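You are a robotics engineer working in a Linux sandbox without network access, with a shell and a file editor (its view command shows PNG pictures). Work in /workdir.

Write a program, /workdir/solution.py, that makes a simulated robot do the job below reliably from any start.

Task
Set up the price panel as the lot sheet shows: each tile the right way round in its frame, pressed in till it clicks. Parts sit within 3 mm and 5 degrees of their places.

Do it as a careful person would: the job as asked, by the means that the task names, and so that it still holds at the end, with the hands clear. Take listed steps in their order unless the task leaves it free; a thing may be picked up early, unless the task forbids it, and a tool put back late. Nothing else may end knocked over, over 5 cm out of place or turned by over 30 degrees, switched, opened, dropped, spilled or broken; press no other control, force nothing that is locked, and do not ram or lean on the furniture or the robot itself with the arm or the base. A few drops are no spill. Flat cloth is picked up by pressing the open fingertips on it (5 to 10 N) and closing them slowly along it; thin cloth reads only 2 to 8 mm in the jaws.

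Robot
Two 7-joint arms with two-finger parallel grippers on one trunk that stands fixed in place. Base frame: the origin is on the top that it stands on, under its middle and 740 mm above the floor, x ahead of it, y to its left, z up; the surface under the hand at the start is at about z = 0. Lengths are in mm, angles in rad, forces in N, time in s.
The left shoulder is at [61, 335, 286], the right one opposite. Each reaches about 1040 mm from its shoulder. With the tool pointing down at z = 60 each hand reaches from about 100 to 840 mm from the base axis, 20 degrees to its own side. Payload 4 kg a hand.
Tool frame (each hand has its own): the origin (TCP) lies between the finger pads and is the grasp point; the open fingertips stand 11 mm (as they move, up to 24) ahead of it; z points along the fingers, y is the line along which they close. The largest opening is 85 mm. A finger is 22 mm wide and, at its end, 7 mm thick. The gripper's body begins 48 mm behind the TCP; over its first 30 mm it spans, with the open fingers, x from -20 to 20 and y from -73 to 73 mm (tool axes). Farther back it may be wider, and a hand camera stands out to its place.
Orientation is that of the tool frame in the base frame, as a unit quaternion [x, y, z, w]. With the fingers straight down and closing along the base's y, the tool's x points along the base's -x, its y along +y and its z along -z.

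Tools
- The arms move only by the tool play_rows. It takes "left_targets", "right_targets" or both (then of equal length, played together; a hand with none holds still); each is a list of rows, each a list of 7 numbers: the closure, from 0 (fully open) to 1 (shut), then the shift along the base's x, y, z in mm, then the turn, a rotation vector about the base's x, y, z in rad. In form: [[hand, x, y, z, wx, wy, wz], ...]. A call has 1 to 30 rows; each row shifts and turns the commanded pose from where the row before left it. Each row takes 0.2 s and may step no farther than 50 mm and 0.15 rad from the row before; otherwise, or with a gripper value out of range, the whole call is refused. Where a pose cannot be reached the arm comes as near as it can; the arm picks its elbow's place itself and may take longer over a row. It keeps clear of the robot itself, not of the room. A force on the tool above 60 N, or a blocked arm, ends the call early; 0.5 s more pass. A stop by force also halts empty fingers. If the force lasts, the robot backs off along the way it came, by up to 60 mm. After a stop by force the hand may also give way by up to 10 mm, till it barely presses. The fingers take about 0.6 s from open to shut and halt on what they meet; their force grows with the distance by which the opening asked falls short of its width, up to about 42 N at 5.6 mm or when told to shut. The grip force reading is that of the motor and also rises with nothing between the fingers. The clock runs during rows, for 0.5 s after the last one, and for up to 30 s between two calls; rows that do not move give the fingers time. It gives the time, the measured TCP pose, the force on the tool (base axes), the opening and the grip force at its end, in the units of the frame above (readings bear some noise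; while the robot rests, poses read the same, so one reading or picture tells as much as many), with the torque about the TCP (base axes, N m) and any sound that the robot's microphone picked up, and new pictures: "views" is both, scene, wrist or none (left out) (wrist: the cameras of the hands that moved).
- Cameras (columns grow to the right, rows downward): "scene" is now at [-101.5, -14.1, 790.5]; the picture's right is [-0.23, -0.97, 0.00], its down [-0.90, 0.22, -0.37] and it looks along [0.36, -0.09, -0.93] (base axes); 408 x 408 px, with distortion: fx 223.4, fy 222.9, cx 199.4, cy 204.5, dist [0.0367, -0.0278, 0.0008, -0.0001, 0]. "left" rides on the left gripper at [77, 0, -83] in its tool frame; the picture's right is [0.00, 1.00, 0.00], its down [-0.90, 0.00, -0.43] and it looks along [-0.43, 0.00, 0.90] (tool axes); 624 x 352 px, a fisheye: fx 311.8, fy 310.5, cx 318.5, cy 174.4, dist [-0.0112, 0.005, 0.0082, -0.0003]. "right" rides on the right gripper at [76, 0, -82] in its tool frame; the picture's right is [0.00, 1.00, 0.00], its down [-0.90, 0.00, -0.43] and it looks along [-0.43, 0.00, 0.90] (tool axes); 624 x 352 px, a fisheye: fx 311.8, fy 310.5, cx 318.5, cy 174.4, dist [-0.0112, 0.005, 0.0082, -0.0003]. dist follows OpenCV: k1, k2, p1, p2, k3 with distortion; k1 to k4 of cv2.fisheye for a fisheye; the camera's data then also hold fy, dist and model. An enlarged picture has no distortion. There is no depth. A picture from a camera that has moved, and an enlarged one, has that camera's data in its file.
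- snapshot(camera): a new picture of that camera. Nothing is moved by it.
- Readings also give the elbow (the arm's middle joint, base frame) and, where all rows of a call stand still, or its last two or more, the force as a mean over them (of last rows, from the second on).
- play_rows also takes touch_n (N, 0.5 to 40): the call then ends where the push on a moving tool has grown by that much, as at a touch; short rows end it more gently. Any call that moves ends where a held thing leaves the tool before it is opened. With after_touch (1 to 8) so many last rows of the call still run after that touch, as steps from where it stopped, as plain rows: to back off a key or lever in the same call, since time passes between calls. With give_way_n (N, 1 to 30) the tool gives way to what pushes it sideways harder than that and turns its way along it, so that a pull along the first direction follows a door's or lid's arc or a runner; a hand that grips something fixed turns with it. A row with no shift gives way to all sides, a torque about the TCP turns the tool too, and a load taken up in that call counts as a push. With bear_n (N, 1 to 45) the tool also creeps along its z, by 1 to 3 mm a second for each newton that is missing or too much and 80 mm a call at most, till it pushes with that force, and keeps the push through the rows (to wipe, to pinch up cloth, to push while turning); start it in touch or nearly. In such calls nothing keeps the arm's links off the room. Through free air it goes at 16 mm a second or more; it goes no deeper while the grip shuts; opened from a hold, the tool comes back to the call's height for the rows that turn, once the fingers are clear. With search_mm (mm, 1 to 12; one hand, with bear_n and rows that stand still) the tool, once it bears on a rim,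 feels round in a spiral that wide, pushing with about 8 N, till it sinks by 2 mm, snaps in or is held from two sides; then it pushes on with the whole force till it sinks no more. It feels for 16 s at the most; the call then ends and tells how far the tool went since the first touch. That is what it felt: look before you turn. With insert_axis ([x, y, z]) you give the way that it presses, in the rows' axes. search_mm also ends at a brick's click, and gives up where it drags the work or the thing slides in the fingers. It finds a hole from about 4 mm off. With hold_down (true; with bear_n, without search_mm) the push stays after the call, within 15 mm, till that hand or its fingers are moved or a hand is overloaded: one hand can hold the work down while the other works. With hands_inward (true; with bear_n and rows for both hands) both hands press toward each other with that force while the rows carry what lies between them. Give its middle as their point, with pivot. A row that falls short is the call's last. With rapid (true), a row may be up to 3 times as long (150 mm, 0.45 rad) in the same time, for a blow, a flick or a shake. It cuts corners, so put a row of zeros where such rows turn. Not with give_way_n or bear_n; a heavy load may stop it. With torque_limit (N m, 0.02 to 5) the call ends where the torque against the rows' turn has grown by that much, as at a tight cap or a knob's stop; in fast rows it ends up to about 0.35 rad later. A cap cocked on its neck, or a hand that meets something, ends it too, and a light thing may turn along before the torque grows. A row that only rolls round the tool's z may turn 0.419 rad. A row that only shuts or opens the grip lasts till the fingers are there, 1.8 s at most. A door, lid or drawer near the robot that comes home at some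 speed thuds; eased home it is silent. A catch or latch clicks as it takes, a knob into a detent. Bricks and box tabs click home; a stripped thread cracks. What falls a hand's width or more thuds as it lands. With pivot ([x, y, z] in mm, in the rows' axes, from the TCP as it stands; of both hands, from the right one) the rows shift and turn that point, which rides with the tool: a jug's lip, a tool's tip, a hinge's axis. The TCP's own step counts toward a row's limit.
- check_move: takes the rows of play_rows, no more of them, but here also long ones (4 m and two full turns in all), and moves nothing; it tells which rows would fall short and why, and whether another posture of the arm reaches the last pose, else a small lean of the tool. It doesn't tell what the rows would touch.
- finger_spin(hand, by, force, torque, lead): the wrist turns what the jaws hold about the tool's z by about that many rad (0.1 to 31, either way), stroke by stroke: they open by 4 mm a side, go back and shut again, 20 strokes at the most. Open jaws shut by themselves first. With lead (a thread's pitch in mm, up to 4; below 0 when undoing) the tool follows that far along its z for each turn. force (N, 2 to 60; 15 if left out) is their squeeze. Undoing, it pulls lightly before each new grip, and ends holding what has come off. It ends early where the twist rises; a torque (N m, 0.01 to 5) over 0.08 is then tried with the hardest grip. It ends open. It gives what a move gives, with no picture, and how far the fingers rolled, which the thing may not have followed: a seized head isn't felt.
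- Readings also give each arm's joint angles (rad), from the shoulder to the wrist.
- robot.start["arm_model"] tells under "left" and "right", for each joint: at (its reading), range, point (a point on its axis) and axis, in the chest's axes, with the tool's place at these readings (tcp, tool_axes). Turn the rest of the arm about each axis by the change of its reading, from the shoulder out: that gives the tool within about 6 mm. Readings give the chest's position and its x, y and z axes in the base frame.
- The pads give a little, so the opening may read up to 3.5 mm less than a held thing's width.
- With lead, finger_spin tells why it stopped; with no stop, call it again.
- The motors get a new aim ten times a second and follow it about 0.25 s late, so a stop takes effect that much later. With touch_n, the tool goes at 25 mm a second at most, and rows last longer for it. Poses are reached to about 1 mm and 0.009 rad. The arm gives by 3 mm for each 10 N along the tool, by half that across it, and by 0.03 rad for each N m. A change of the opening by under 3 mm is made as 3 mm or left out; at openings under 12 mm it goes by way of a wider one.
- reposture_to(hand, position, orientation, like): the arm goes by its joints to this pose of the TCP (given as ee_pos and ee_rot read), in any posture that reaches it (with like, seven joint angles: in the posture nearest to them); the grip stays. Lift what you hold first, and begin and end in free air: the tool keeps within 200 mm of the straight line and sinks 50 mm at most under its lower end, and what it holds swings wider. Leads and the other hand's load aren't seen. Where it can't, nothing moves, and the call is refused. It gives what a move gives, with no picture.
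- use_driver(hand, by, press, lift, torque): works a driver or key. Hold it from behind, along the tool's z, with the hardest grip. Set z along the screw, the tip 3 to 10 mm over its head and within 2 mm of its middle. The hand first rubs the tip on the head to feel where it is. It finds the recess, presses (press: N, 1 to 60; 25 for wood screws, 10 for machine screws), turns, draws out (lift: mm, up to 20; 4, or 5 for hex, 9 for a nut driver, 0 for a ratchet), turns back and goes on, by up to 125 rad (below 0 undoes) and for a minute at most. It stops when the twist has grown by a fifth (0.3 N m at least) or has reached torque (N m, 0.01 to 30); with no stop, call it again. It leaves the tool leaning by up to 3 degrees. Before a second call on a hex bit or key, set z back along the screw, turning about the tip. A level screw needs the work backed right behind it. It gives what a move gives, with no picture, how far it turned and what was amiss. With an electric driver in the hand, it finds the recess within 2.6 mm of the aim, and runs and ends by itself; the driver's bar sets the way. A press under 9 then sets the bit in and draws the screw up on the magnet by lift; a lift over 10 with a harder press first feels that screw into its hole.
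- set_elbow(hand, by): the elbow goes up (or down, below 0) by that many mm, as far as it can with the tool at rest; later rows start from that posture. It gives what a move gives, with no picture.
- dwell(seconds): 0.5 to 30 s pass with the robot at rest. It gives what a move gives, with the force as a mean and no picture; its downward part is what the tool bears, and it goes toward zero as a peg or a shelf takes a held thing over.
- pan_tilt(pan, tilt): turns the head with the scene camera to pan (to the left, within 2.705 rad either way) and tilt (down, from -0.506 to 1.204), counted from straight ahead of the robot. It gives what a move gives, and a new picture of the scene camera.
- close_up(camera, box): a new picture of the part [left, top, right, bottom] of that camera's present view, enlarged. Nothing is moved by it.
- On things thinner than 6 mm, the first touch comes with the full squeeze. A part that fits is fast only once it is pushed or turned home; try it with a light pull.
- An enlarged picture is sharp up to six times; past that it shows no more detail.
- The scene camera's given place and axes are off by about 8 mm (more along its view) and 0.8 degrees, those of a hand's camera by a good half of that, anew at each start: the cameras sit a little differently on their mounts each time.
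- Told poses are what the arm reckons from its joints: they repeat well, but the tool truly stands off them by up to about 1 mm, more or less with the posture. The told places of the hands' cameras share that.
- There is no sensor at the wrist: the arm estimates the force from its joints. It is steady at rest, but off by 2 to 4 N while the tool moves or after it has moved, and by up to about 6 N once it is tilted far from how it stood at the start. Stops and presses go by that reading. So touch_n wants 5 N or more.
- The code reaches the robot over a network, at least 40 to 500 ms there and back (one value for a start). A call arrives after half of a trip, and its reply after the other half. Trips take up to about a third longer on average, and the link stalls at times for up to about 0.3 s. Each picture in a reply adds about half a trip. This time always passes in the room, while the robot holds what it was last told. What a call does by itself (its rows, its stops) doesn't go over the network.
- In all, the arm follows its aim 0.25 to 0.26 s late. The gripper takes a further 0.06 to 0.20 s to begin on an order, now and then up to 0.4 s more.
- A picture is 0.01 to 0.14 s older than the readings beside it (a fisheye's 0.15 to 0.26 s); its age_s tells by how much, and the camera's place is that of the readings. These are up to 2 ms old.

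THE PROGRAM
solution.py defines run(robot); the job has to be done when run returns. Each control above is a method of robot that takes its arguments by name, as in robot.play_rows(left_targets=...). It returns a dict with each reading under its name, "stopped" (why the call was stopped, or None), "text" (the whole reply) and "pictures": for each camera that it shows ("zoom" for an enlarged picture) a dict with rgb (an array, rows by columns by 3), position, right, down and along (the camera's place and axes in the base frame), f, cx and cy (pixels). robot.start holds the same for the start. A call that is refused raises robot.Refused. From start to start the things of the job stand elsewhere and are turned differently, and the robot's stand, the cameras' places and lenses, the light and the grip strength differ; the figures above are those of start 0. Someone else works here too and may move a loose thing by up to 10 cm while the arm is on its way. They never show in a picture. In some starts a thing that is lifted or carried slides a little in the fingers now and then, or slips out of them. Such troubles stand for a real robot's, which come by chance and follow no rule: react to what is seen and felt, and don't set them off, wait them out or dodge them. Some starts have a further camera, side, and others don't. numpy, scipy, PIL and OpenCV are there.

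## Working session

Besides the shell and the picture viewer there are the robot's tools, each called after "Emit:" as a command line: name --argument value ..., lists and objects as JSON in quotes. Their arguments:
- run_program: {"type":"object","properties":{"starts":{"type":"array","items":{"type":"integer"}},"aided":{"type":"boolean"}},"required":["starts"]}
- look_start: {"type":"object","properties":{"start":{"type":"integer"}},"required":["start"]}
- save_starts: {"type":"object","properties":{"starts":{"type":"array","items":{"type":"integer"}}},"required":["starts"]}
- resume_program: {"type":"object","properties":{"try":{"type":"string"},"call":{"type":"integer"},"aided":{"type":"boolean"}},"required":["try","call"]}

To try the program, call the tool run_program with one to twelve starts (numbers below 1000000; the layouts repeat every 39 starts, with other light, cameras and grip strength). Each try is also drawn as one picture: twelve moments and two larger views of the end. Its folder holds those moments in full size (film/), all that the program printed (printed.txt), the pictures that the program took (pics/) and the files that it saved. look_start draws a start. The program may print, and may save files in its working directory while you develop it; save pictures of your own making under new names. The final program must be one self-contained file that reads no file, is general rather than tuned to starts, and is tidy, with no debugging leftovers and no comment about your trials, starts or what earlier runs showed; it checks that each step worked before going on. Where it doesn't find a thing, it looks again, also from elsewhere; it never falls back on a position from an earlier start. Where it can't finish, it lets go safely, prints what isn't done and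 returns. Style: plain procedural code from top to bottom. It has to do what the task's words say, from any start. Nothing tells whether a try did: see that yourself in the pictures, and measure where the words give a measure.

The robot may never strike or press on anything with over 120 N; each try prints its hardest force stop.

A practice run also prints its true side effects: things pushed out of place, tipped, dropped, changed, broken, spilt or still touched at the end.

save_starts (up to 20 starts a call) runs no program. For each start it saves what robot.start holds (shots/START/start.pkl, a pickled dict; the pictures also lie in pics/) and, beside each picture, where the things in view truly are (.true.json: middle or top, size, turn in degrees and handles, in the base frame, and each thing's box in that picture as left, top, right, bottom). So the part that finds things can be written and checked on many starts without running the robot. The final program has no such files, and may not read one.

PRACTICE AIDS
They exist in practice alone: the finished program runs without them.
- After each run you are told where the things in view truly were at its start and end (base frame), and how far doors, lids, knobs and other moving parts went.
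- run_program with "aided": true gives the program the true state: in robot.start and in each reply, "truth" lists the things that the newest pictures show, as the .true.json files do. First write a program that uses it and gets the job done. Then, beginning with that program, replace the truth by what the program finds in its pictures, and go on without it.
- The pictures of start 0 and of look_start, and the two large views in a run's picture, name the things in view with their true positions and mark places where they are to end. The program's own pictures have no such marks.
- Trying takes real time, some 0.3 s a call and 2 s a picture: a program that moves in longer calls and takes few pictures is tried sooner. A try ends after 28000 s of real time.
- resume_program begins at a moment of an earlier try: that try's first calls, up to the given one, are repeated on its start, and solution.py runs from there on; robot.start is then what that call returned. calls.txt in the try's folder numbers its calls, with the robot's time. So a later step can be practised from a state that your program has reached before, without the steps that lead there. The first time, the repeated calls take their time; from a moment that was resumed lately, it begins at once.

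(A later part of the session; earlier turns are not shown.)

Emit:
run_program --starts '[0,10,27,8]' --aided true

```text
start 0: the program ran to its end; ended at 175 s after 62 calls; force stops 0; side effects: none; picture: runs/011_start0/film.png
truly, at the start (base frame, mm): price panel middle [297.0, -178.0, 6.0], turned -87.0 degrees; hake tile middle [245.0, 72.0, 6.0], turned -84.0 degrees; grade tile middle [477.0, -464.0, 6.0], turned -127.0 degrees; northern zone tile middle [298.0, 349.0, 6.0], turned -154.0 degrees; wild caught tile middle [413.0, 23.0, 6.0], turned 1.0 degrees; line caught tile middle [430.0, 120.0, 6.0], turned -142.0 degrees; fresh tile middle [321.0, 113.0, 6.0], turned -80.0 degrees; number one tile middle [287.0, -438.0, 6.0], turned -112.0 degrees; number two tile middle [134.0, -575.0, 6.0], turned 58.0 degrees; number nine tile middle [223.0, -361.0, 6.0], turned 33.0 degrees; number five tile middle [42.0, -220.0, 6.0], turned -21.0 degrees; unit tile middle [386.0, -385.0, 6.0], turned -77.0 degrees; lot sheet middle [621.0, -25.0, 133.0], turned -92.0 degrees; sea bass tile middle [175.0, 90.0, 6.0], turned -90.0 degrees; number three tile middle [265.0, -520.0, 6.0], turned -91.0 degrees; number seven tile middle [180.0, -440.0, 6.0], turned -88.0 degrees
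truly, at the end (base frame, mm): price panel middle [297.0, -178.0, 6.0], turned -87.0 degrees; hake tile middle [245.0, 72.0, 6.0], turned -84.0 degrees; grade tile middle [477.0, -464.0, 6.0], turned -127.0 degrees; northern zone tile middle [298.0, 349.0, 6.0], turned -154.0 degrees; wild caught tile middle [413.0, 23.0, 6.0], turned 1.0 degrees; line caught tile middle [430.0, 120.0, 6.0], turned -142.0 degrees; fresh tile middle [321.0, 113.0, 6.0], turned -80.0 degrees; number one tile middle [287.0, -438.0, 6.0], turned -112.0 degrees; number two tile middle [134.0, -575.0, 6.0], turned 58.0 degrees; number nine tile middle [223.0, -361.0, 6.0], turned 33.0 degrees; number five tile middle [42.0, -220.0, 6.0], turned -21.0 degrees; unit tile middle [386.0, -385.0, 6.0], turned -77.0 degrees; sea bass tile middle [175.0, 90.0, 6.0], turned -90.0 degrees; lot sheet middle [621.0, -25.0, 133.0], turned -92.0 degrees; number seven tile middle [180.0, -440.0, 6.0], turned -88.0 degrees; number three tile middle [265.0, -520.0, 6.0], turned -91.0 degrees
[v1]    path right 2
  look left at [ 302. -179.    8.] cost 1.3 t=13.5
    settled by [0.4 0.3 0.4]
[v2]  look left at [ 299. -176.    8.] cost 1.9 t=19.1
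    settled by [-0.2 -0.9 -0.4]
[v3]  look left at [ 296. -177.    8.] cost 2.1 t=26.6
    settled by [-0.2  0.1 -0.9]
[v4]  look left at [ 300. -179.    8.] cost 1.2 t=42.0
[v5]  look left at [ 300. -179.    8.] cost 2.6 t=55.5
[v6]  mount [ 0.643  0.148 -2.688  0.004 -0.005 -0.002] [0.39, 0.47, 0.55, 0.37]
    path right 2
  look right at [ 298. -177.    8.] cost 1.4 t=69.7
    settled by [0.1 0.  0.5]
[v7]  look right at [ 296. -177.    8.] cost 1.9 t=75.9
[v8]  look right at [ 302. -183.    8.] cost 2.0 t=84.7
[v9]  look right at [ 290. -173.    8.] cost 2.1 t=93.5
[v10]  mount [  1.638   1.008 -13.679  -0.001  -0.006   0.007] [0.54, 0.71, 0.62, 3.8]
  look right at [ 290. -179.    8.] cost 1.2 t=106.7
[v11]  mount [  1.505   0.909 -13.665  -0.001  -0.005   0.007] [0.7, 0.67, 3.81, 0.55]
  look right at [ 297. -177.    8.] cost 1.9 t=112.3
    settled by [ 0.1 -0.2  0.3]
[v12]  mount [  1.991   0.694 -13.886  -0.002  -0.006   0.006] [0.61, 4.01, 0.55, 0.5]
  look right at [ 297. -186.    8.] cost 2.8 t=122.5
[v13]  mount [  1.477   0.44  -13.948  -0.003  -0.005   0.005] [3.87, 0.56, 0.51, 0.56]
  look right at [ 288. -179.    8.] cost 0.8 t=132.0
[v14]  mount [  1.424   0.287 -13.995  -0.003  -0.005   0.003] [0.55, 0.5, 0.55, 6.42]
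  look right at [ 290. -186.    8.] cost 2.4 t=147.4
[v15]  mount [  1.598   0.28  -14.084  -0.003  -0.005   0.004] [0.47, 0.51, 6.38, 0.69]
  look right at [ 297. -177.    8.] cost 1.9 t=153.2
[v16]  mount [  1.532   0.304 -14.029  -0.003  -0.005   0.005] [0.5, 6.36, 0.7, 0.47]
  look right at [ 297. -186.    8.] cost 2.1 t=161.3
[v17]  mount [  2.096   0.191 -13.971  -0.003  -0.007   0.004] [6.52, 0.72, 0.46, 0.58]
  look right at [ 290. -173.    8.] cost 0.8 t=172.8
[v18]  mount [  2.109   0.211 -13.973  -0.003  -0.007   0.005] [0.71, 0.46, 0.58, 6.57]
Not done: nothing is set up: the right camera could not be calibrated on the panel
t 174.0

start 10: the program ran to its end; ended at 1497 s after 905 calls; force stops 0; side effects: none; picture: runs/011_start10/film.png
truly, at the start (base frame, mm): price panel middle [400.0, 68.0, 6.0], turned -89.0 degrees; hake tile middle [723.0, 50.0, 6.0], turned 177.0 degrees; grade tile middle [179.0, -244.0, 6.0], turned 116.0 degrees; northern zone tile middle [982.0, 9.0, 6.0], turned -71.0 degrees; wild caught tile middle [632.0, -104.0, 6.0], turned -138.0 degrees; line caught tile middle [833.0, -146.0, 6.0], turned 47.0 degrees; fresh tile middle [605.0, -10.0, 6.0], turned 168.0 degrees; number one tile middle [173.0, -6.0, 6.0], turned 72.0 degrees; number two tile middle [183.0, 217.0, 6.0], turned 93.0 degrees; number nine tile middle [243.0, 25.0, 6.0], turned -177.0 degrees; number five tile middle [227.0, 152.0, 6.0], turned -174.0 degrees; unit tile middle [287.0, -114.0, 6.0], turned -23.0 degrees; lot sheet middle [518.0, -294.0, 133.0], turned 178.0 degrees; sea bass tile middle [690.0, 125.0, 6.0], turned -180.0 degrees; number seven tile middle [160.0, 120.0, 6.0], turned -178.0 degrees
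truly, at the end (base frame, mm): price panel middle [402.0, 72.0, 6.0], turned -88.0 degrees; hake tile middle [469.0, 103.0, 14.0], turned -88.0 degrees; grade tile middle [473.0, -14.0, 15.0], turned -89.0 degrees; northern zone tile middle [965.0, -57.0, 6.0], turned -70.0 degrees; wild caught tile middle [425.0, 14.0, 14.0], turned -88.0 degrees; line caught tile middle [379.0, 130.0, 14.0], turned -88.0 degrees; fresh tile middle [383.0, 13.0, 14.0], turned -89.0 degrees; number one tile middle [323.0, 166.0, 14.0], turned -88.0 degrees; number two tile middle [324.0, 128.0, 14.0], turned -88.0 degrees; number nine tile middle [326.0, 76.0, 14.0], turned -88.0 degrees; number five tile middle [327.0, 38.0, 14.0], turned -88.0 degrees; unit tile middle [328.0, -14.0, 14.0], turned -89.0 degrees; number seven tile middle [160.0, 120.0, 6.0], turned -178.0 degrees; lot sheet middle [518.0, -294.0, 133.0], turned 178.0 degrees; sea bass tile middle [690.0, 125.0, 6.0], turned -180.0 degrees; number three tile middle [80.0, 35.0, 6.0], turned 179.0 degrees
  23.] ('right', 34, 0, 0.2, False)
[v120]  seen 0.99 off [ 0.4 -1.7 -5.8] [-4.5 -1.5 -0.1] room -7.6 ERR [0.9, -2.4, -3.1] 0.5 tilt 4
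EXTRA t=1352.3 at [473. -13.  17.] None
  drag 5.0541918586174175 right [ -0. -70.   0.]
  force [-1.8, -2.7, 3.1] [473.2 -21.5  44.6]
  force [1.5, -1.1, -1.5] [473.9 -91.   42.8]
  look right at [965. -58.  11.] cost 1.1 t=1371.2
[v121]  found [965.8 -57.4  11. ] [ 0. -0.  1.] ERR [0.8, -0.4, 0.0] 0.5 tilt 0
FAO 27 t=1374.1 at [966. -57.  11.] None
  drag 16.521857645714643 right [-70.   0.   0.]
  look right at [966. -57.  11.] cost 1.0 t=1385.5
    settled by [ 0.2 -0.1 -0.2]
[v122]  found [964.9 -58.1  11. ] [-0. -0.  1.] ERR [0.9, -0.1, 0.0] 1.0 tilt 0
FAO 27 t=1388.2 at [965. -58.  11.] None
  drag 16.476682752912588 right [-70.   0.   0.]
  look right at [965. -58.  11.] cost 1.0 t=1401.5
[v123]  found [965.3 -57.8  11. ] [-0.  0.  1.] ERR [1.3, -0.8, 0.0] 0.6 tilt 0
FAO 27 t=1404.2 at [965. -58.  11.] None
  drag 16.609483910676975 right [-70.   0.   0.]
  look right at [965. -58.  11.] cost 1.0 t=1416.3
[v124]  found [965.1 -57.6  11. ] [0. 0. 1.] ERR [1.1, -0.6, 0.0] 0.0 tilt 0
FAO 27 t=1419.0 at [965. -58.  11.] None
  drag 16.482133536471515 right [-70.   0.   0.]
  look right at [965. -58.  11.] cost 0.9 t=1430.8
[v125]  found [965.4 -57.6  11. ] [ 0. -0.  1.] ERR [0.4, -0.6, 0.0] 0.4 tilt 0
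FAO 27 t=1433.6 at [965. -58.  11.] None
  drag 16.484949253569923 right [-70.   0.   0.]
  look right at [965. -58.  11.] cost 0.9 t=1445.2
[v126]  found [965.3 -57.5  11. ] [-0. -0.  1.] ERR [0.3, -0.5, 0.0] 0.2 tilt 0
FAO 27 t=1448.1 at [965. -58.  11.] None
  drag 16.480844425363106 right [-70.   0.   0.]
  look right at [965. -58.  11.] cost 1.0 t=1460.0
[v127]  found [965.2 -57.3  11. ] [ 0. -0.  1.] ERR [1.2, -0.3, 0.0] 0.6 tilt 0
FAO 27 t=1462.7 at [965. -57.  11.] None
  drag 16.462159398962186 right [-70.   0.   0.]
  look right at [965. -57.  11.] cost 0.9 t=1474.1
[v128]  found [965.  -56.9  11. ] [-0. -0.  1.] ERR [1.0, 0.1, 0.0] 0.4 tilt 0
FAO 27 t=1476.8 at [965. -57.  11.] None
  drag 16.453525261937273 right [-70.   0.   0.]
  look right at [401.  72.   8.] cost 0.3 t=1493.5
[v129]   SALVAJE: (0.97, [-0.3, -0.3])   FRESCO: (0.97, [-0.3, -0.6])   9: (0.99, [-0.5, -0.2])   EUR/kg: (0.99, [-0.7, -0.7])   5: (0.98, [-0.7, -0.1])   2: (0.99, [-0.7, 0.5])   1: (0.99, [-0.6, 0.5])   ANZUELO: (0.97, [-0.2, 0.2])   MERLUZA: (0.98, [0.3, 0.2])
Not done: EXTRA is not in its frame; FAO 27 is not in its frame
t 1496.2

start 27: the program ran to its end; ended at 847 s after 473 calls; force stops 0; side effects: none; picture: runs/011_start27/film.png
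truly, at the start (base frame, mm): price panel middle [248.0, 13.0, 6.0], turned -129.0 degrees; hake tile middle [392.0, 241.0, 6.0], turned -137.0 degrees; grade tile middle [149.0, -241.0, 6.0], turned -159.0 degrees; northern zone tile middle [653.0, 409.0, 6.0], turned 133.0 degrees; wild caught tile middle [523.0, -21.0, 6.0], turned 146.0 degrees; line caught tile middle [584.0, 155.0, 6.0], turned -139.0 degrees; fresh tile middle [455.0, 182.0, 6.0], turned -107.0 degrees; number one tile middle [9.0, -137.0, 6.0], turned -9.0 degrees; number two tile middle [-133.0, -269.0, 6.0], turned -139.0 degrees; number nine tile middle [56.0, 92.0, 6.0], turned -101.0 degrees; number five tile middle [-69.0, 137.0, 6.0], turned -99.0 degrees; unit tile middle [121.0, -160.0, 6.0], turned -100.0 degrees; central zone tile middle [449.0, 414.0, 6.0], turned -137.0 degrees; lot sheet middle [381.0, -286.0, 133.0], turned -130.0 degrees; sea bass tile middle [329.0, 294.0, 6.0], turned -135.0 degrees
truly, at the end (base frame, mm): price panel middle [248.0, 11.0, 6.0], turned -129.0 degrees; hake tile middle [319.0, -10.0, 14.0], turned -129.0 degrees; grade tile middle [245.0, -100.0, 14.0], turned -129.0 degrees; northern zone tile middle [302.0, 43.0, 14.0], turned -129.0 degrees; wild caught tile middle [228.0, -48.0, 14.0], turned -130.0 degrees; line caught tile middle [269.0, 69.0, 14.0], turned -129.0 degrees; fresh tile middle [195.0, -21.0, 14.0], turned -129.0 degrees; number one tile middle [251.0, 133.0, 14.0], turned -129.0 degrees; number two tile middle [227.0, 104.0, 14.0], turned -129.0 degrees; number nine tile middle [194.0, 64.0, 14.0], turned -130.0 degrees; number five tile middle [169.0, 34.0, 14.0], turned -129.0 degrees; unit tile middle [136.0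, -6.0, 14.0], turned -129.0 degrees; sea bass tile middle [329.0, 294.0, 6.0], turned -135.0 degrees; central zone tile middle [449.0, 414.0, 6.0], turned -137.0 degrees; lot sheet middle [381.0, -286.0, 133.0], turned -130.0 degrees; number seven tile middle [-42.0, -85.0, 6.0], turned -133.0 degrees
4.4 ERR [0.4, 0.6, 0.0] -0.5 tilt 0
  grip True gap 45.9 at [ 0.4 -0.1  0.3]
[v62][v63]  held 472/1 [-1.4  -0.92  1.47] [0. 0. 0.] ERR [-0.9, 2.3, 1.3] 0.4 tilt 0
  panel [array([0.198, 1.528, 1.063]), array([-0.001,  0.004,  0.006])] ERR [-0.3, 1.7, 1.1] 0.2 tilt 0
  set in: touched True proud 1.9
  top 20.2     760.9 None ['heard: snap']
  bear 30: top 18.6 F [-1.5, 3.8, 31.2]
  look left at [249.  13.   8.] cost 0.2 t=765.1
[v64]   FRESCO: (0.98, [-0.5, -0.4])   MERLUZA: (0.98, [0.3, -0.3])   ANZUELO: (0.97, [-0.0, 0.4])   9: (0.99, [-0.5, 0.1])   5: (0.99, [-0.8, 0.1])   SALVAJE: (0.98, [-0.1, -0.5])   FAO 27: (0.98, [0.2, 0.2])   EUR/kg: (0.98, [-0.9, -0.3])   2: (0.99, [-0.4, 0.6])   1: (1.0, [-0.2, 1.1])
  top 20.8  bear 30: top 20.1 F [-4.2, 8.1, 30.0]
  bear 45: top 20.0 F [-6.0, 12.5, 44.6]
  look left at [248. -99.  11.] cost 0.1 t=785.9
[v65]  found [247.  -95.9  19.6] [-0.04 -0.08  1.  ] ERR [-1.0, 2.1, -0.9] 0.1 tilt 4
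EXTRA t=788.9 at [247. -96.  20.] ('left', 34, 0.25, 1.1, False)
[v66]  seen 0.99 off [ 1.   1.1 -2.2] [ 4.8 -5.5  0. ] room 1.1 ERR [0.0, 3.3, -3.1] 0.3 tilt 4
EXTRA t=795.6 at [248. -95.  17.] ('left', 34, 0.25, 1.6, False)
[v67]  seen 0.99 off [-0.7 -1.2  3.7] [-6.7  4.6  0.1] room 5.0 ERR [-0.7, 2.1, 0.6] 0.5 tilt 4
EXTRA t=799.1 at [247. -96.  21.] ('left', 34, 0, 0.1, False)
    settled by [0.2 0.1 0.2]
[v68]  seen 1.00 off [ 0.7  0.8 -1.4] [ 3.   0.4 -0.3] room -2.8 ERR [-0.0, 2.9, -0.8] -0.0 tilt 4
EXTRA t=802.5 at [248. -95.  20.] ('left', 34, 0.25, 1.2, False)
    settled by [ 0.3  0.2 -0.4]
[v69]  seen 0.99 off [-1.  -0.4  1.7] [-3.6 -0.   0.1] room 4.8 ERR [-1.0, 2.5, 0.9] 0.3 tilt 4
  grip True gap 34.0 at [-0.4 -1.   1. ]
[v70][v71]  held 496/1 [ 0.48 -0.55  0.52] [-0.01  0.03  0.  ] ERR [-0.3, 2.3, 0.1] 0.4 tilt 1
  panel [array([-0.455, -0.511,  2.132]), array([ 0.005, -0.002, -0.003])] ERR [-0.7, 2.2, 2.1] -0.1 tilt 0
  set in: touched False proud 0.3
  top 20.1     833.0 None ['heard: snap']
  bear 30: top 18.6 F [-1.2, 9.2, 29.1]
  look left at [248.  13.   8.] cost 0.2 t=837.9
[v72]   FRESCO: (0.98, [-0.5, -0.4])   MERLUZA: (0.98, [0.3, -0.2])   ANZUELO: (0.97, [-0.1, 0.2])   9: (0.99, [-0.6, 0.3])   5: (0.99, [-0.8, 0.1])   SALVAJE: (0.98, [-0.1, -0.4])   FAO 27: (0.98, [0.4, 0.2])   EUR/kg: None   2: (0.99, [-0.4, 0.7])   1: (1.0, [-0.1, 1.1])   EXTRA: (0.97, [-0.1, -0.9])
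  look left at [249.  13.   8.] cost 2.0 t=845.7
[v73]   EUR/kg: (0.98, [-1.8, -0.8])
All tiles are pressed into their frames.
t 847.0

start 8: the program ran to its end; ended at 654 s after 344 calls; force stops 0; side effects: none; picture: runs/011_start8/film.png
truly, at the start (base frame, mm): price panel middle [275.0, -110.0, 6.0], turned -90.0 degrees; hake tile middle [252.0, 129.0, 6.0], turned -98.0 degrees; grade tile middle [392.0, -286.0, 6.0], turned -66.0 degrees; northern zone tile middle [232.0, 295.0, 6.0], turned -85.0 degrees; wild caught tile middle [402.0, 129.0, 6.0], turned 150.0 degrees; line caught tile middle [340.0, 311.0, 6.0], turned 132.0 degrees; fresh tile middle [315.0, 158.0, 6.0], turned -84.0 degrees; number one tile middle [341.0, -365.0, 6.0], turned 39.0 degrees; number nine tile middle [275.0, -321.0, 6.0], turned 17.0 degrees; number five tile middle [90.0, -232.0, 6.0], turned 34.0 degrees; unit tile middle [465.0, -274.0, 6.0], turned 106.0 degrees; lot sheet middle [617.0, -21.0, 133.0], turned -92.0 degrees; sea bass tile middle [175.0, 140.0, 6.0], turned -90.0 degrees; central zone tile middle [175.0, 310.0, 6.0], turned -93.0 degrees; number three tile middle [265.0, -470.0, 6.0], turned -91.0 degrees; number seven tile middle [180.0, -390.0, 6.0], turned -88.0 degrees
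truly, at the end (base frame, mm): price panel middle [275.0, -108.0, 6.0], turned -90.0 degrees; hake tile middle [343.0, -79.0, 14.0], turned -90.0 degrees; grade tile middle [343.0, -196.0, 14.0], turned -91.0 degrees; northern zone tile middle [296.0, -50.0, 14.0], turned -90.0 degrees; wild caught tile middle [296.0, -167.0, 14.0], turned -90.0 degrees; line caught tile middle [254.0, -50.0, 14.0], turned -90.0 degrees; fresh tile middle [254.0, -167.0, 14.0], turned -90.0 degrees; number one tile middle [199.0, -12.0, 14.0], turned -90.0 degrees; number two tile middle [199.0, -50.0, 14.0], turned -90.0 degrees; number nine tile middle [199.0, -102.0, 14.0], turned -90.0 degrees; number five tile middle [199.0, -140.0, 14.0], turned -90.0 degrees; unit tile middle [199.0, -192.0, 14.0], turned -90.0 degrees; sea bass tile middle [175.0, 140.0, 6.0], turned -90.0 degrees; lot sheet middle [617.0, -21.0, 133.0], turned -92.0 degrees; number seven tile middle [180.0, -390.0, 6.0], turned -88.0 degrees
op 20.1 F [-7.3, 10.0, 29.2]
     454.2 None ['heard: snap']
  bear 45: top 18.9 F [-5.9, 16.2, 45.3]
1 t=455.4 at [ 340. -365.   11.] ('left', 30, 0.25, 2.5, False)
[v35]  seen 0.99 off [-0.5 -0.2  0. ] [-0. -0.  0.] room 64.6 ERR [-1.2, 0.3, 0.0] 0.5 tilt 0
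  grip True gap 30.1 at [0.5 0.4 0.3]
    path left 2
    settled by [-0.1  0.  -0.3]
[v36][v37]  held 472/1 [ 1.13 -1.05  0.95] [ 0.   -0.01 -0.  ] ERR [-0.7, -0.8, 0.8] 0.0 tilt 0
  panel [array([ 0.693, -1.01 ,  0.196]), array([0.003, 0.002, 0.003])] ERR [-0.5, -0.2, 0.2] 0.3 tilt 0
  set in: touched False proud 1.3
  top 20.3     499.2 None ['heard: snap']
  bear 30: top 18.9 F [-5.5, 6.5, 29.6]
5 t=500.4 at [  90. -233.   11.] ('left', 46, -0.25, 3.7, False)
[v38]  seen 0.99 off [-1.4 -0.1 -0. ] [-0.   0.   0.4] room 38.6 ERR [-1.0, -0.6, -0.0] 0.3 tilt 0
  grip True gap 46.1 at [0.4 0.1 0.8]
    path left 2
[v39][v40]  held 499/1 [ 0.98 -0.9   0.82] [-0.  0. -0.] ERR [-0.8, -0.5, 0.0] 0.3 tilt 0
  panel [array([-0.516,  0.682,  0.185]), array([-0.001, -0.002, -0.002])] ERR [-1.0, 0.5, 0.2] 0.2 tilt 0
  set in: touched True proud 1.8
  top 20.5  bear 30: top 19.9 F [-4.7, 4.5, 29.7]
     552.9 None ['heard: snap']
  bear 45: top 18.8 F [-6.9, 10.9, 44.1]
2 t=554.2 at [  29. -440.   11.] ('right', 46, -0.5, 6.7, array([ 259., -303.]))
    path left 2
    path right 2
[v41]  seen 0.99 off [5.4 1.3 0. ] [-0.  0.  1.] room 88.4 ERR [0.1, -0.4, 0.0] 1.2 tilt 0
  grip True gap 46.1 at [0.1 0.3 1.1]
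    path right 2
  laid True [ 259.3 -303.6   10.8]
2 t=597.6 at [ 259. -304.   11.] ('left', 46, 0, 1.5, False)
    path right 3
    path left 2
[v42]  seen 0.99 off [-1.1  0.3  0. ] [-0.  -0.  -0.2] room 33.5 ERR [-0.8, -0.3, 0.0] -0.1 tilt 0
  grip True gap 46.1 at [-0.8  0.7  0.4]
[v43][v44]  held 500/1 [ 1.97 -0.17  1.26] [-0.01 -0.01  0.  ] ERR [-0.1, -0.9, 1.7] 0.5 tilt 0
  panel [array([ 1.346, -0.525,  0.53 ]), array([-0.001,  0.005,  0.002])] ERR [0.3, -1.0, 0.5] 0.3 tilt 0
  set in: touched True proud 1.8
  top 20.5     646.4 None ['heard: snap']
  bear 30: top 19.0 F [-4.9, 5.8, 29.8]
  look left at [ 275. -109.    8.] cost 0.2 t=650.3
[v45]   MERLUZA: (0.97, [0.4, 0.0])   FAO 27: (0.96, [0.4, 0.2])   EXTRA: (0.94, [0.5, -0.2])   ANZUELO: (0.95, [0.2, 0.1])   9: (0.98, [-0.0, 0.0])   FRESCO: (0.96, [-0.0, -0.3])   SALVAJE: (0.96, [0.4, -0.1])   EUR/kg: (0.95, [-0.2, -0.2])   1: (0.99, [-0.1, 0.6])   5: (0.97, [-0.4, -0.0])   2: (0.98, [-0.2, 0.3])
All tiles are pressed into their frames.
t 653.2
```

```bash
cd /workdir; cut -c1-220 runs/011_start10/printed.txt | head -230
```

```text
[v1][v2]  look left at [400.  62.   8.] cost 1.4 t=14.3
    settled by [0.1 0.1 0.3]
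[v3]  look left at [401.  63.   8.] cost 1.8 t=19.3
[v4]  look left at [402.  69.   8.] cost 2.3 t=27.0
    settled by [ 0.2  0.1 -0.2]
[v5]  look left at [397.  65.   8.] cost 1.1 t=41.4
[v6]  look left at [397.  65.   8.] cost 2.6 t=47.3
[v7]  mount [ 1.37  -2.241 -1.665 -0.     0.008  0.002] [0.54, 0.5, 0.9, 1.75]
  look right at [399.  67.   8.] cost 1.3 t=60.0
    settled by [ 0.9 -0.3  0.3]
[v8]  look right at [397.  63.   8.] cost 1.9 t=65.3
[v9]  look right at [395.  71.   8.] cost 2.1 t=73.8
    settled by [ 0.2 -0.3 -0.2]
[v10]  look right at [399.  71.   8.] cost 0.5 t=81.3
    settled by [ 0.   0.  -0.3]
[v11]  look right at [399.  71.   8.] cost 2.4 t=92.7
[v12]  mount [ 3.004  3.883 -1.913  0.     0.004  0.008] [0.43, 0.59, 0.53, 0.63]
  look right at [ 581. -273.  123.] cost 0.5 t=99.0
[v13]   read MERLUZA 0.98 0.46   read EXTRA 0.96 0.96   read FAO 27 0.95 0.15   read SALVAJE 0.97 0.38   read ANZUELO 0.96 0.37   read FRESCO 0.96 0.41   read 1 0.98 0.32   read 2 0.98 0.18   read 9 0.98 0.15   read 5 0.
The sheet shows: MERLUZA, EXTRA, FAO 27, SALVAJE, ANZUELO, FRESCO, 1, 2, 9, 5, EUR/kg
  missing ['FAO 27']
  look right at [742.  49.  11.] cost 0.3 t=110.8
    settled by [0.  0.1 0.5]
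[v14]  missing []
panel ERR [0.3, -0.7, 0.0] 0.6 tilt 0 sheet ERR [1.8, 1.7, 0.0] 0.0 tilt 0
   FRESCO [606. -11.] 0.99 True ERR [0.6, -0.6, -0.0] 0.1 tilt 0
   EUR/kg [ 289. -116.] 0.99 True ERR [1.6, -2.1, 0.0] 0.5 tilt 0
   2 [181. 214.] 0.96 True ERR [-1.5, -3.0, -0.0] 1.6 tilt 0
   5 [226. 151.] 0.99 True ERR [-0.7, -1.3, -0.0] 0.8 tilt 0
   7 [159. 119.] 0.98 True ERR [-1.2, -0.8, -0.0] 0.3 tilt 0
   3 [80. 33.] 0.96 True ERR [-0.0, -2.0, -0.0] 1.3 tilt 0
   9 [243.  24.] 0.99 True ERR [0.3, -1.0, 0.0] 0.4 tilt 0
   1 [173.  -8.] 0.99 True ERR [-0.1, -1.9, 0.0] 0.3 tilt 0
   LUBINA [690. 125.] 0.99 True ERR [0.3, -0.0, 0.0] 0.5 tilt 0
   MERLUZA [724.  50.] 0.99 True ERR [1.1, -0.2, 0.0] 0.1 tilt 0
   EXTRA [ 179. -247.] 0.94 True ERR [-0.4, -3.2, 0.0] -1.8 tilt 0
   SALVAJE [ 633. -105.] 0.98 True ERR [1.4, -1.5, 0.0] 0.3 tilt 0
   ANZUELO [ 836. -146.] 0.97 True ERR [2.7, -0.2, 0.0] 0.2 tilt 0
   FAO 34 [861. 126.] 0.99 True ERR [1.2, 0.8, 0.0] 0.5 tilt 0
   FAO 27 [984.  10.] 0.99 True ERR [2.1, 0.5, 0.0] -0.2 tilt 0
SALVAJE t=112.0 at [ 633. -105.   11.] ('right', 24, 0, 0.4, False)
[v15]  seen 0.98 off [-1.1  0.6  0. ] [-0.   0.   0.2] room 52.6 ERR [0.3, -0.9, 0.0] 0.5 tilt 0
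  grip True gap 24.0 at [-0.3  0.   0.6]
    settled by [ 0.4 -0.1 -0.2]
[v16][v17]  held 500/1 [-0.3   0.69  2.13] [-0.  0.  0.] ERR [0.7, -0.2, 2.1] 0.6 tilt 0
  panel [array([-0.476,  0.252,  0.998]), array([ 0.002, -0.   , -0.001])] ERR [-0.2, -0.5, 1.0] 0.5 tilt 0
  set in: touched True proud 2.8
  top 20.2     145.2 None ['heard: snap']
  bear 30: top 18.9 F [-6.1, -9.0, 31.0]
FRESCO t=146.3 at [604.  -9.  11.] ('right', 24, 0, 0.6, False)
[v18]  seen 0.99 off [ 0.9 -0.6 -0. ] [-0.  -0.   0.1] room 25.9 ERR [0.3, 0.1, 0.0] 0.2 tilt 0
  grip True gap 24.0 at [-0.6 -0.9  0.4]
    settled by [-0.2 -0.1 -0.2]
[v19][v20]  held 500/1 [0.13 2.12 2.26] [-0.    0.01 -0.  ] ERR [0.6, -0.5, 1.8] 0.6 tilt 0
  panel [array([0.722, 0.171, 1.039]), array([ 0.002,  0.002, -0.   ])] ERR [0.5, -0.3, 1.0] 0.5 tilt 0
  set in: touched True proud 2.6
  top 20.3     184.6 None ['heard: snap']
  bear 30: top 19.1 F [-6.8, -7.3, 30.7]
9 t=185.6 at [243.  24.  11.] ('right', 30, 0, 0.7, False)
[v21]  seen 0.99 off [0.4 0.7 0. ] [-0.  -0.  -0.6] room 12.1 ERR [0.8, -0.3, 0.0] -0.2 tilt 0
  grip True gap 30.0 at [-0.3 -0.1  0.2]
[v22][v23]  held 500/1 [-0.12  0.22  1.48] [ 0.   -0.01 -0.  ] ERR [0.3, 0.2, 1.7] 0.1 tilt 0
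  panel [array([1.485, 1.14 , 0.785]), array([-0.004,  0.001,  0.003])] ERR [2.0, 0.8, 0.8] 0.7 tilt 0
  set in: touched True proud 2.1
  top 20.3     220.9 None ['heard: snap']
  bear 30: top 18.7 F [-5.2, -9.8, 31.3]
EUR/kg t=221.9 at [ 289. -116.   11.] ('right', 46, 0, 1.1, False)
[v24]  seen 0.99 off [-0.3  2.3  0. ] [ 0.  -0.   0.2] room 17.3 ERR [1.3, 0.2, 0.0] 0.7 tilt 0
  grip True gap 46.0 at [ 0.3 -0.3  0.3]
[v25][v26]  held 496/1 [-0.94  0.8   1.26] [-0.01  0.    0.  ] ERR [0.4, -0.5, 1.5] -0.3 tilt 0
  panel [array([ 0.245, -0.462,  1.315]), array([ 0.003,  0.003, -0.002])] ERR [0.2, 0.4, 1.3] 0.6 tilt 0
  set in: touched True proud 1.3
  top 20.3  bear 30: top 19.9 F [-5.1, -6.3, 29.8]
     258.7 None ['heard: snap']
  bear 45: top 18.9 F [-7.4, -9.8, 45.8]
5 t=260.1 at [226. 151.  11.] ('right', 46, 0, 0.8, False)
[v27]  seen 1.00 off [ 1.1  0.6 -0. ] [ 0.  -0.  -0.2] room 15.8 ERR [0.4, -0.6, -0.0] 0.6 tilt 0
  grip True gap 46.0 at [0.4 0.1 0.1]
[v28][v29]  held 500/1 [0.68 1.04 1.52] [-0.01 -0.    0.  ] ERR [0.8, -0.5, 0.8] 0.6 tilt 0
  panel [array([1.168, 0.529, 1.256]), array([0.003, 0.002, 0.001])] ERR [1.4, -0.1, 1.3] 0.6 tilt 0
  set in: touched True proud 1.4
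  top 20.3     300.0 None ['heard: snap']
  bear 30: top 19.1 F [-4.7, -8.1, 29.5]
2 t=301.0 at [181. 214.  11.] ('right', 30, 0, 1.2, False)
[v30]  seen 0.99 off [3.1 3.3 0. ] [ 0.  -0.  -1.9] room 46.9 ERR [1.6, 0.3, 0.0] -0.2 tilt 0
  grip True gap 30.0 at [-0.4 -0.3  0.2]
[v31][v32]  held 500/1 [0.16 1.91 1.03] [-0.01  0.01 -0.  ] ERR [-0.1, -0.2, 1.2] -0.4 tilt 0
  panel [array([ 0.112, -0.133,  0.805]), array([ 0.002, -0.005, -0.002])] ERR [0.5, -0.2, 0.8] 0.5 tilt 0
  set in: touched True proud 2.0
  top 20.3     340.6 None ['heard: snap']
  bear 30: top 18.9 F [-6.7, -9.8, 29.8]
1 t=341.7 at [176.  -9.  11.] ('right', 46, 0, 1.7, False)
[v33]  seen 0.99 off [-1.9  2.6  0. ] [0.  0.  1.2] room 42.6 ERR [0.6, -0.9, 0.0] 0.7 tilt 0
  grip True gap 46.0 at [0.1 0.1 0.6]
[v34][v35]  held 473/1 [0.44 0.08 1.57] [0.01 0.   0.  ] ERR [-0.2, 0.6, 1.7] 0.6 tilt 0
  panel [array([0.387, 0.623, 1.622]), array([-0.005, -0.   , -0.001])] ERR [0.9, 0.4, 1.6] 0.4 tilt 0
  set in: touched True proud 1.8
  look right at [326. 164.  11.] cost 0.2 t=380.8
[v36]  found [326.6 162.8  18.9] [-0.03  0.01  1.  ] ERR [0.6, -0.2, -1.6] -0.2 tilt 0
1 t=383.5 at [327. 163.  19.] None
  drag 3.8829274955571753 right [26.78784027 64.67156728  0.        ]
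  force [-0.8, -1.2, 4.0] [326.4 163.5  44. ]
  force [-0.7, -1.1, -0.8] [352.9 227.7  41.9]
  look right at [353. 227.  11.] cost 0.3 t=405.1
[v37]  found [326.6 163.7  25.4] [ 0.02 -0.14  0.99] ERR [1.6, 0.7, 4.9] -0.9 tilt 0
1 t=407.8 at [327. 164.  25.] ('right', 46, 0, 0.6, False)
[v38]  seen 0.99 off [-0.9 -0.8 -3.5] [-8.1 -1.8  1. ] room 11.1 ERR [0.8, -0.1, 1.4] 0.2 tilt 0
1 t=416.6 at [326. 163.  22.] ('right', 46, 0, 0.1, False)
    settled by [0.5 0.  0.1]
[v39]  seen 0.99 off [0.1 0.  1.2] [-4.8  1.9  0.7] room 10.7 ERR [0.9, -0.1, 2.6] 1.0 tilt 0
  grip True gap 46.0 at [-0.5  0.6 -0.2]
    settled by [-0.1  0.1 -0.3]
[v40][v41]  held 472/1 [-0.76 -0.32 -1.1 ] [ 0.02  0.08 -0.  ] ERR [0.1, -0.5, 1.6] 0.5 tilt 5
  panel [array([ 0.452, -0.543,  1.771]), array([-0.005, -0.001, -0.001])] ERR [1.4, -0.2, 1.8] 0.4 tilt 0
  set in: touched True proud 1.6
  top 20.2     445.6 None ['heard: snap']
  bear 30: top 18.9 F [-5.6, -11.6, 29.7]
MERLUZA t=446.7 at [724.  50.  11.] ('left', 34, 0, 2.3, False)
[v42]  seen 0.99 off [-2.1  1.   0. ] [ 0.   0.  -0.6] room 27.3 ERR [-1.0, 0.7, 0.0] -0.5 tilt 0
  grip True gap 34.0 at [ 0.1 -0.4 -1. ]
[v43][v44]  held 500/1 [ 0.13 -1.42  1.38] [ 0.01  0.   -0.01] ERR [-2.2, -1.0, 1.3] 0.0 tilt 0
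  panel [array([-3.578, -0.834,  0.373]), array([ 0.005, -0.009, -0.013])] ERR [-2.2, -1.0, 0.4] -0.4 tilt 0
  set in: touched True proud 2.0
  look left at [469.  98.  11.] cost 0.2 t=491.8
[v45]  found [470.7  98.6  21.5] [-0.01  0.    1.  ] ERR [-0.3, -0.4, 1.0] -0.6 tilt 0
MERLUZA t=494.5 at [471.  99.  21.] ('left', 34, 0, 0.2, False)
[v46]  seen 0.99 off [-1.4 -0.9 -0.3] [-0.   0.9  0.1] room 8.9 ERR [-1.7, -1.3, 0.7] -0.6 tilt 0
  grip True gap 34.0 at [ 0.6 -0.1 -0.1]
[v47][v48]  held 500/1 [ 0.27 -1.01  0.94] [0.01 0.01 0.  ] ERR [-2.4, -1.4, 1.6] -0.4 tilt 1
  panel [array([-1.697, -1.083,  0.522]), array([ 0.003, -0.009,  0.002])] ERR [-2.2, -1.1, 0.5] -0.4 tilt 0
  set in: touched True proud 1.9
  look left at [469.  97.  11.] cost 0.1 t=527.2
[v49]  found [470.4  98.3  21.5] [-0.    0.01  1.  ] ERR [-0.6, -0.7, 1.0] -0.4 tilt 0
MERLUZA t=530.1 at [470.  98.  21.] ('left', 34, 0, 0.2, False)
[v50]  seen 0.99 off [-1.3 -0.4  0.4] [ 0.9 -0.3  0. ] room 11.3 ERR [-1.9, -1.1, 1.3] -0.4 tilt 0
  grip True gap 34.0 at [ 0.   0.2 -0.2]
[v51][v52]  held 500/1 [-0.25 -1.69 -0.14] [ 0.   -0.01 -0.  ] ERR [-1.9, -0.9, 1.3] -0.5 tilt 0
  panel [array([-2.012, -0.492,  0.236]), array([ 0.004, -0.009,  0.002])] ERR [-2.8, -0.8, 0.2] -0.4 tilt 0
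  set in: touched True proud 1.9
  look left at [468.  98.  11.] cost 0.2 t=563.1
[v53]  found [469.9  98.3  21.4] [-0.  0.  1.] ERR [-1.1, -0.7, 0.9] -0.5 tilt 0
MERLUZA t=565.8 at [470.  98.  21.] ('left', 34, 0, 0.2, False)
[v54]  seen 0.99 off [-1.2 -0.2  0.8] [ 0.6 -0.4 -0. ] room 12.4 ERR [-2.3, -0.9, 1.7] -0.5 tilt 0
  grip True gap 34.0 at [ 0.6 -0.5 -0.4]
    settled by [ 0.8 -0.5  0.8]
[v55][v56]  held 499/1 [ 0.4  -1.2  -0.18] [-0. -0.  0.] ERR [-2.2, -1.2, 1.3] -0.4 tilt 1
  panel [array([-1.567, -0.579,  0.527]), array([ 0.003, -0.009,  0.001])] ERR [-2.8, -1.0, 0.5] -0.4 tilt 0
  set in: touched True proud 1.9
EXTRA t=594.1 at [ 180. -247.   11.] ('left', 34, 0, 1.6, False)
    path left 2
[v57]  seen 0.99 off [-1.5  4.2 -0. ] [ 0.  -0.   0.3] room 160.7 ERR [-0.1, 1.5, -0.0] -0.1 tilt 0
  grip True gap 34.0 at [-0.3 -0.3  0.7]
    path left 2
[v58][v59]  held 490/1 [ 2.85 -1.63 -0.62] [ 0.01 -0.02 -0.  ] ERR [-2.8, -3.1, -1.0] -0.5 tilt 0
  panel [array([0.829, 0.167, 0.476]), array([ 0.004, -0.01 ,  0.001])] ERR [-2.0, -0.8, 0.5] -0.3 tilt 0
  set in: touched True proud 1.2
  top 20.5  bear 30: top 20.1 F [-8.7, 5.7, 29.6]
  bear 45: top 19.7 F [-13.1, 9.3, 45.4]
  look left at [471. -19.  11.] cost 0.2 t=640.0
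[v60]  found [472.6 -16.2  20.8] [-0.  0.  1.] ERR [-0.4, -0.2, 0.3] -0.2 tilt 4
EXTRA t=642.6 at [473. -16.  21.] ('left', 34, 0, 0.2, False)
[v61]  seen 0.99 off [-1.1 -0.4  0.9] [ 4.2 -0.3 -0. ] room 4.9 ERR [-1.5, -0.6, 1.2] -0.2 tilt 4
  grip True gap 34.0 at [-0.2  0.5  0.2]
    settled by [-0.1  0.3 -0.2]
[v62][v63]  held 490/1 [ 1.49 -2.3   0.59] [ 0.01 -0.13 -0.  ] ERR [-2.5, -2.6, -0.9] -0.6 tilt 6
  panel [array([-1.829, -0.594,  0.612]), array([ 0.005, -0.01 , -0.001])] ERR [-1.9, -0.7, 0.6] -0.3 tilt 0
    settled by [0.1 0.3 0.2]
[v64][v65]  held 490/1 [-0.31  0.16 -0.01] [ 0.01 -0.    0.  ] ERR [-2.0, -2.5, -1.4] -0.4 tilt 1
  panel [array([-0.028,  0.196,  0.654]), array([ 0.005, -0.01 , -0.   ])] ERR [-2.0, -0.5, 0.7] -0.4 tilt 0
  set in: touched False proud -0.1
  look left at [470. -19.  11.] cost 0.1 t=677.3
[v66]  found [471.3 -16.8  22.8] [0.01 0.05 1.  ] ERR [-0.7, 0.2, 2.3] -0.2 tilt 0
EXTRA t=680.0 at [471. -17.  23.] ('left', 34, 0, 0.2, False)
[v67]  seen 0.99 off [-1.2  0.3  0.4] [ 5.2 -1.3  0.3] room 4.0 ERR [-1.9, 0.5, 2.7] 0.1 tilt 0
  grip True gap 34.0 at [0.7 0.1 0.6]
    settled by [-0.2 -0.1 -0.2]
[v68][v69]  held 494/1 [ 2.52 -1.21 -3.1 ] [-0.   -0.06  0.  ] ERR [-2.4, -1.8, -0.3] 0.0 tilt 2
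  panel [array([-2.445, -0.328,  0.596]), array([ 0.005, -0.01 , -0.002])] ERR [-2.1, 0.0, 0.6] -0.2 tilt 0
  set in: touched False proud 0.2
  look left at [469. -18.  11.] cost 0.1 t=713.3
[v70]  found [471.  -15.5  22.4] [-0.01  0.09  1.  ] ERR [-1.0, -0.5, 1.9] -0.8 tilt 0
EXTRA t=716.0 at [471. -16.  22.] ('left', 34, 0, 0.2, False)
[v71]  seen 0.99 off [-1.2 -0.3 -1.1] [ 5.2 -1.3  0.4] room 4.0 ERR [-2.2, -0.9, 0.8] -0.4 tilt 0
  grip True gap 34.0 at [ 0.3  0.5 -0.1]
[v72][v73]  held 491/1 [ 1.68 -1.37 -1.68] [-0.02 -0.02 -0.  ] ERR [-1.7, -2.4, -1.0] -0.3 tilt 2
  panel [array([-2.102, -0.505,  0.517]), array([ 0.006, -0.009, -0.001])] ERR [-1.5, 0.1, 0.5] -0.0 tilt 0
  set in: touched False proud 0.3
ANZUELO t=746.8 at [ 837. -151.   11.] ('right', 24, 0.5, 5.1, False)
[v74]  seen 0.98 off [-3.2  4.8  0. ] [-0.   0.   0.9] room 156.2 ERR [0.7, -0.7, 0.0] 0.5 tilt 0
  grip True gap 24.0 at [ 0.6  0.1 -0.2]
    path right 3
    settled by [0.1 0.  0.4]
[v75][v76]  held 500/1 [ 0.51 -0.54  1.1 ] [-0.  0.  0.] ERR [0.5, 0.4, 0.8] 0.3 tilt 0
  panel [array([1.995, 0.673, 0.718]), array([-0.001,  0.001,  0.012])] ERR [0.5, -0.3, 0.7] 0.6 tilt 0
  set in: touched True proud 2.1
  top 20.3     805.8 None ['heard: snap']
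  bear 30: top 19.0 F [-7.1, -10.9, 29.8]
FAO 27 t=806.9 at [984.  10.  11.] None
  drag 17.75400115269359 left [-70.   0.   0.]
  look left at [984.  10.  11.] cost 0.9 t=828.8
[v77]  found [980.8   8.6  11. ] [0. 0. 1.] ERR [-1.2, -0.4, 0.0] -1.1 tilt 0
FAO 27 t=831.5 at [981.   9.  11.] None
  drag 16.613425924246947 left [-70.   0.   0.]
  look left at [981.   9.  11.] cost 0.9 t=844.7
[v78]  found [979.4   9.   11. ] [0. 0. 1.] ERR [-1.6, -0.0, 0.0] -1.1 tilt 0
FAO 27 t=847.4 at [979.   9.  11.] None
  drag 16.568706899646642 left [-70.   0.   0.]
  look left at [979.   9.  11.] cost 0.9 t=860.5
    settled by [ 0.5 -0.7  0.4]
[v79]  found [978.8   9.5  11. ] [ 0. -0.  1.] ERR [-1.2, -0.5, -0.0] -1.0 tilt 0
FAO 27 t=864.0 at [979.  10.  11.] None
  drag 16.543104877338855 left [-70.   0.   0.]
  look left at [979.  10.  11.] cost 0.9 t=877.1
[v80]  found [966.4 -56.6  11. ] [ 0. -0.  1.] ERR [-1.6, -0.6, -0.0] -0.2 tilt 0
FAO 27 t=880.0 at [966. -57.  11.] None
  drag 17.683308922995405 right [-70.   0.   0.]
  look right at [966. -57.  11.] cost 0.9 t=905.6
[v81]  found [968.8 -56.5  11. ] [ 0. -0.  1.] ERR [0.8, -0.5, 0.0] -0.1 tilt 0
FAO 27 t=908.2 at [969. -56.  11.] None
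  drag 16.830512191376044 right [-70.   0.   0.]
  look right at [969. -56.  11.] cost 0.9 t=921.3
[v82]  found [967.7 -56.6  11. ] [-0. -0.  1.] ERR [0.7, 0.4, 0.0] 0.2 tilt 0
FAO 27 t=923.9 at [968. -57.  11.] None
  drag 16.610706189088614 right [-70.   0.   0.]
  look right at [968. -57.  11.] cost 0.9 t=936.6
[v83]  found [966.5 -57.5  11. ] [ 0. -0.  1.] ERR [0.5, -0.5, 0.0] 0.0 tilt 0
FAO 27 t=939.5 at [966. -57.  11.] None
  drag 16.57060818746003 right [-70.   0.   0.]
  look right at [402.  72.   8.] cost 0.3 t=955.2
[v84]   SALVAJE: (0.97, [0.0, -0.3])   FRESCO: (0.97, [-0.3, -0.4])   9: (0.99, [-0.6, -0.0])   EUR/kg: (0.99, [-0.6, -0.5])   5: (0.98, [-0.8, -0.1])   2: (0.99, [-0.6, 0.4])   1: (0.99, [-0.4, 0.7])   ANZUELO: (0.97, [
```

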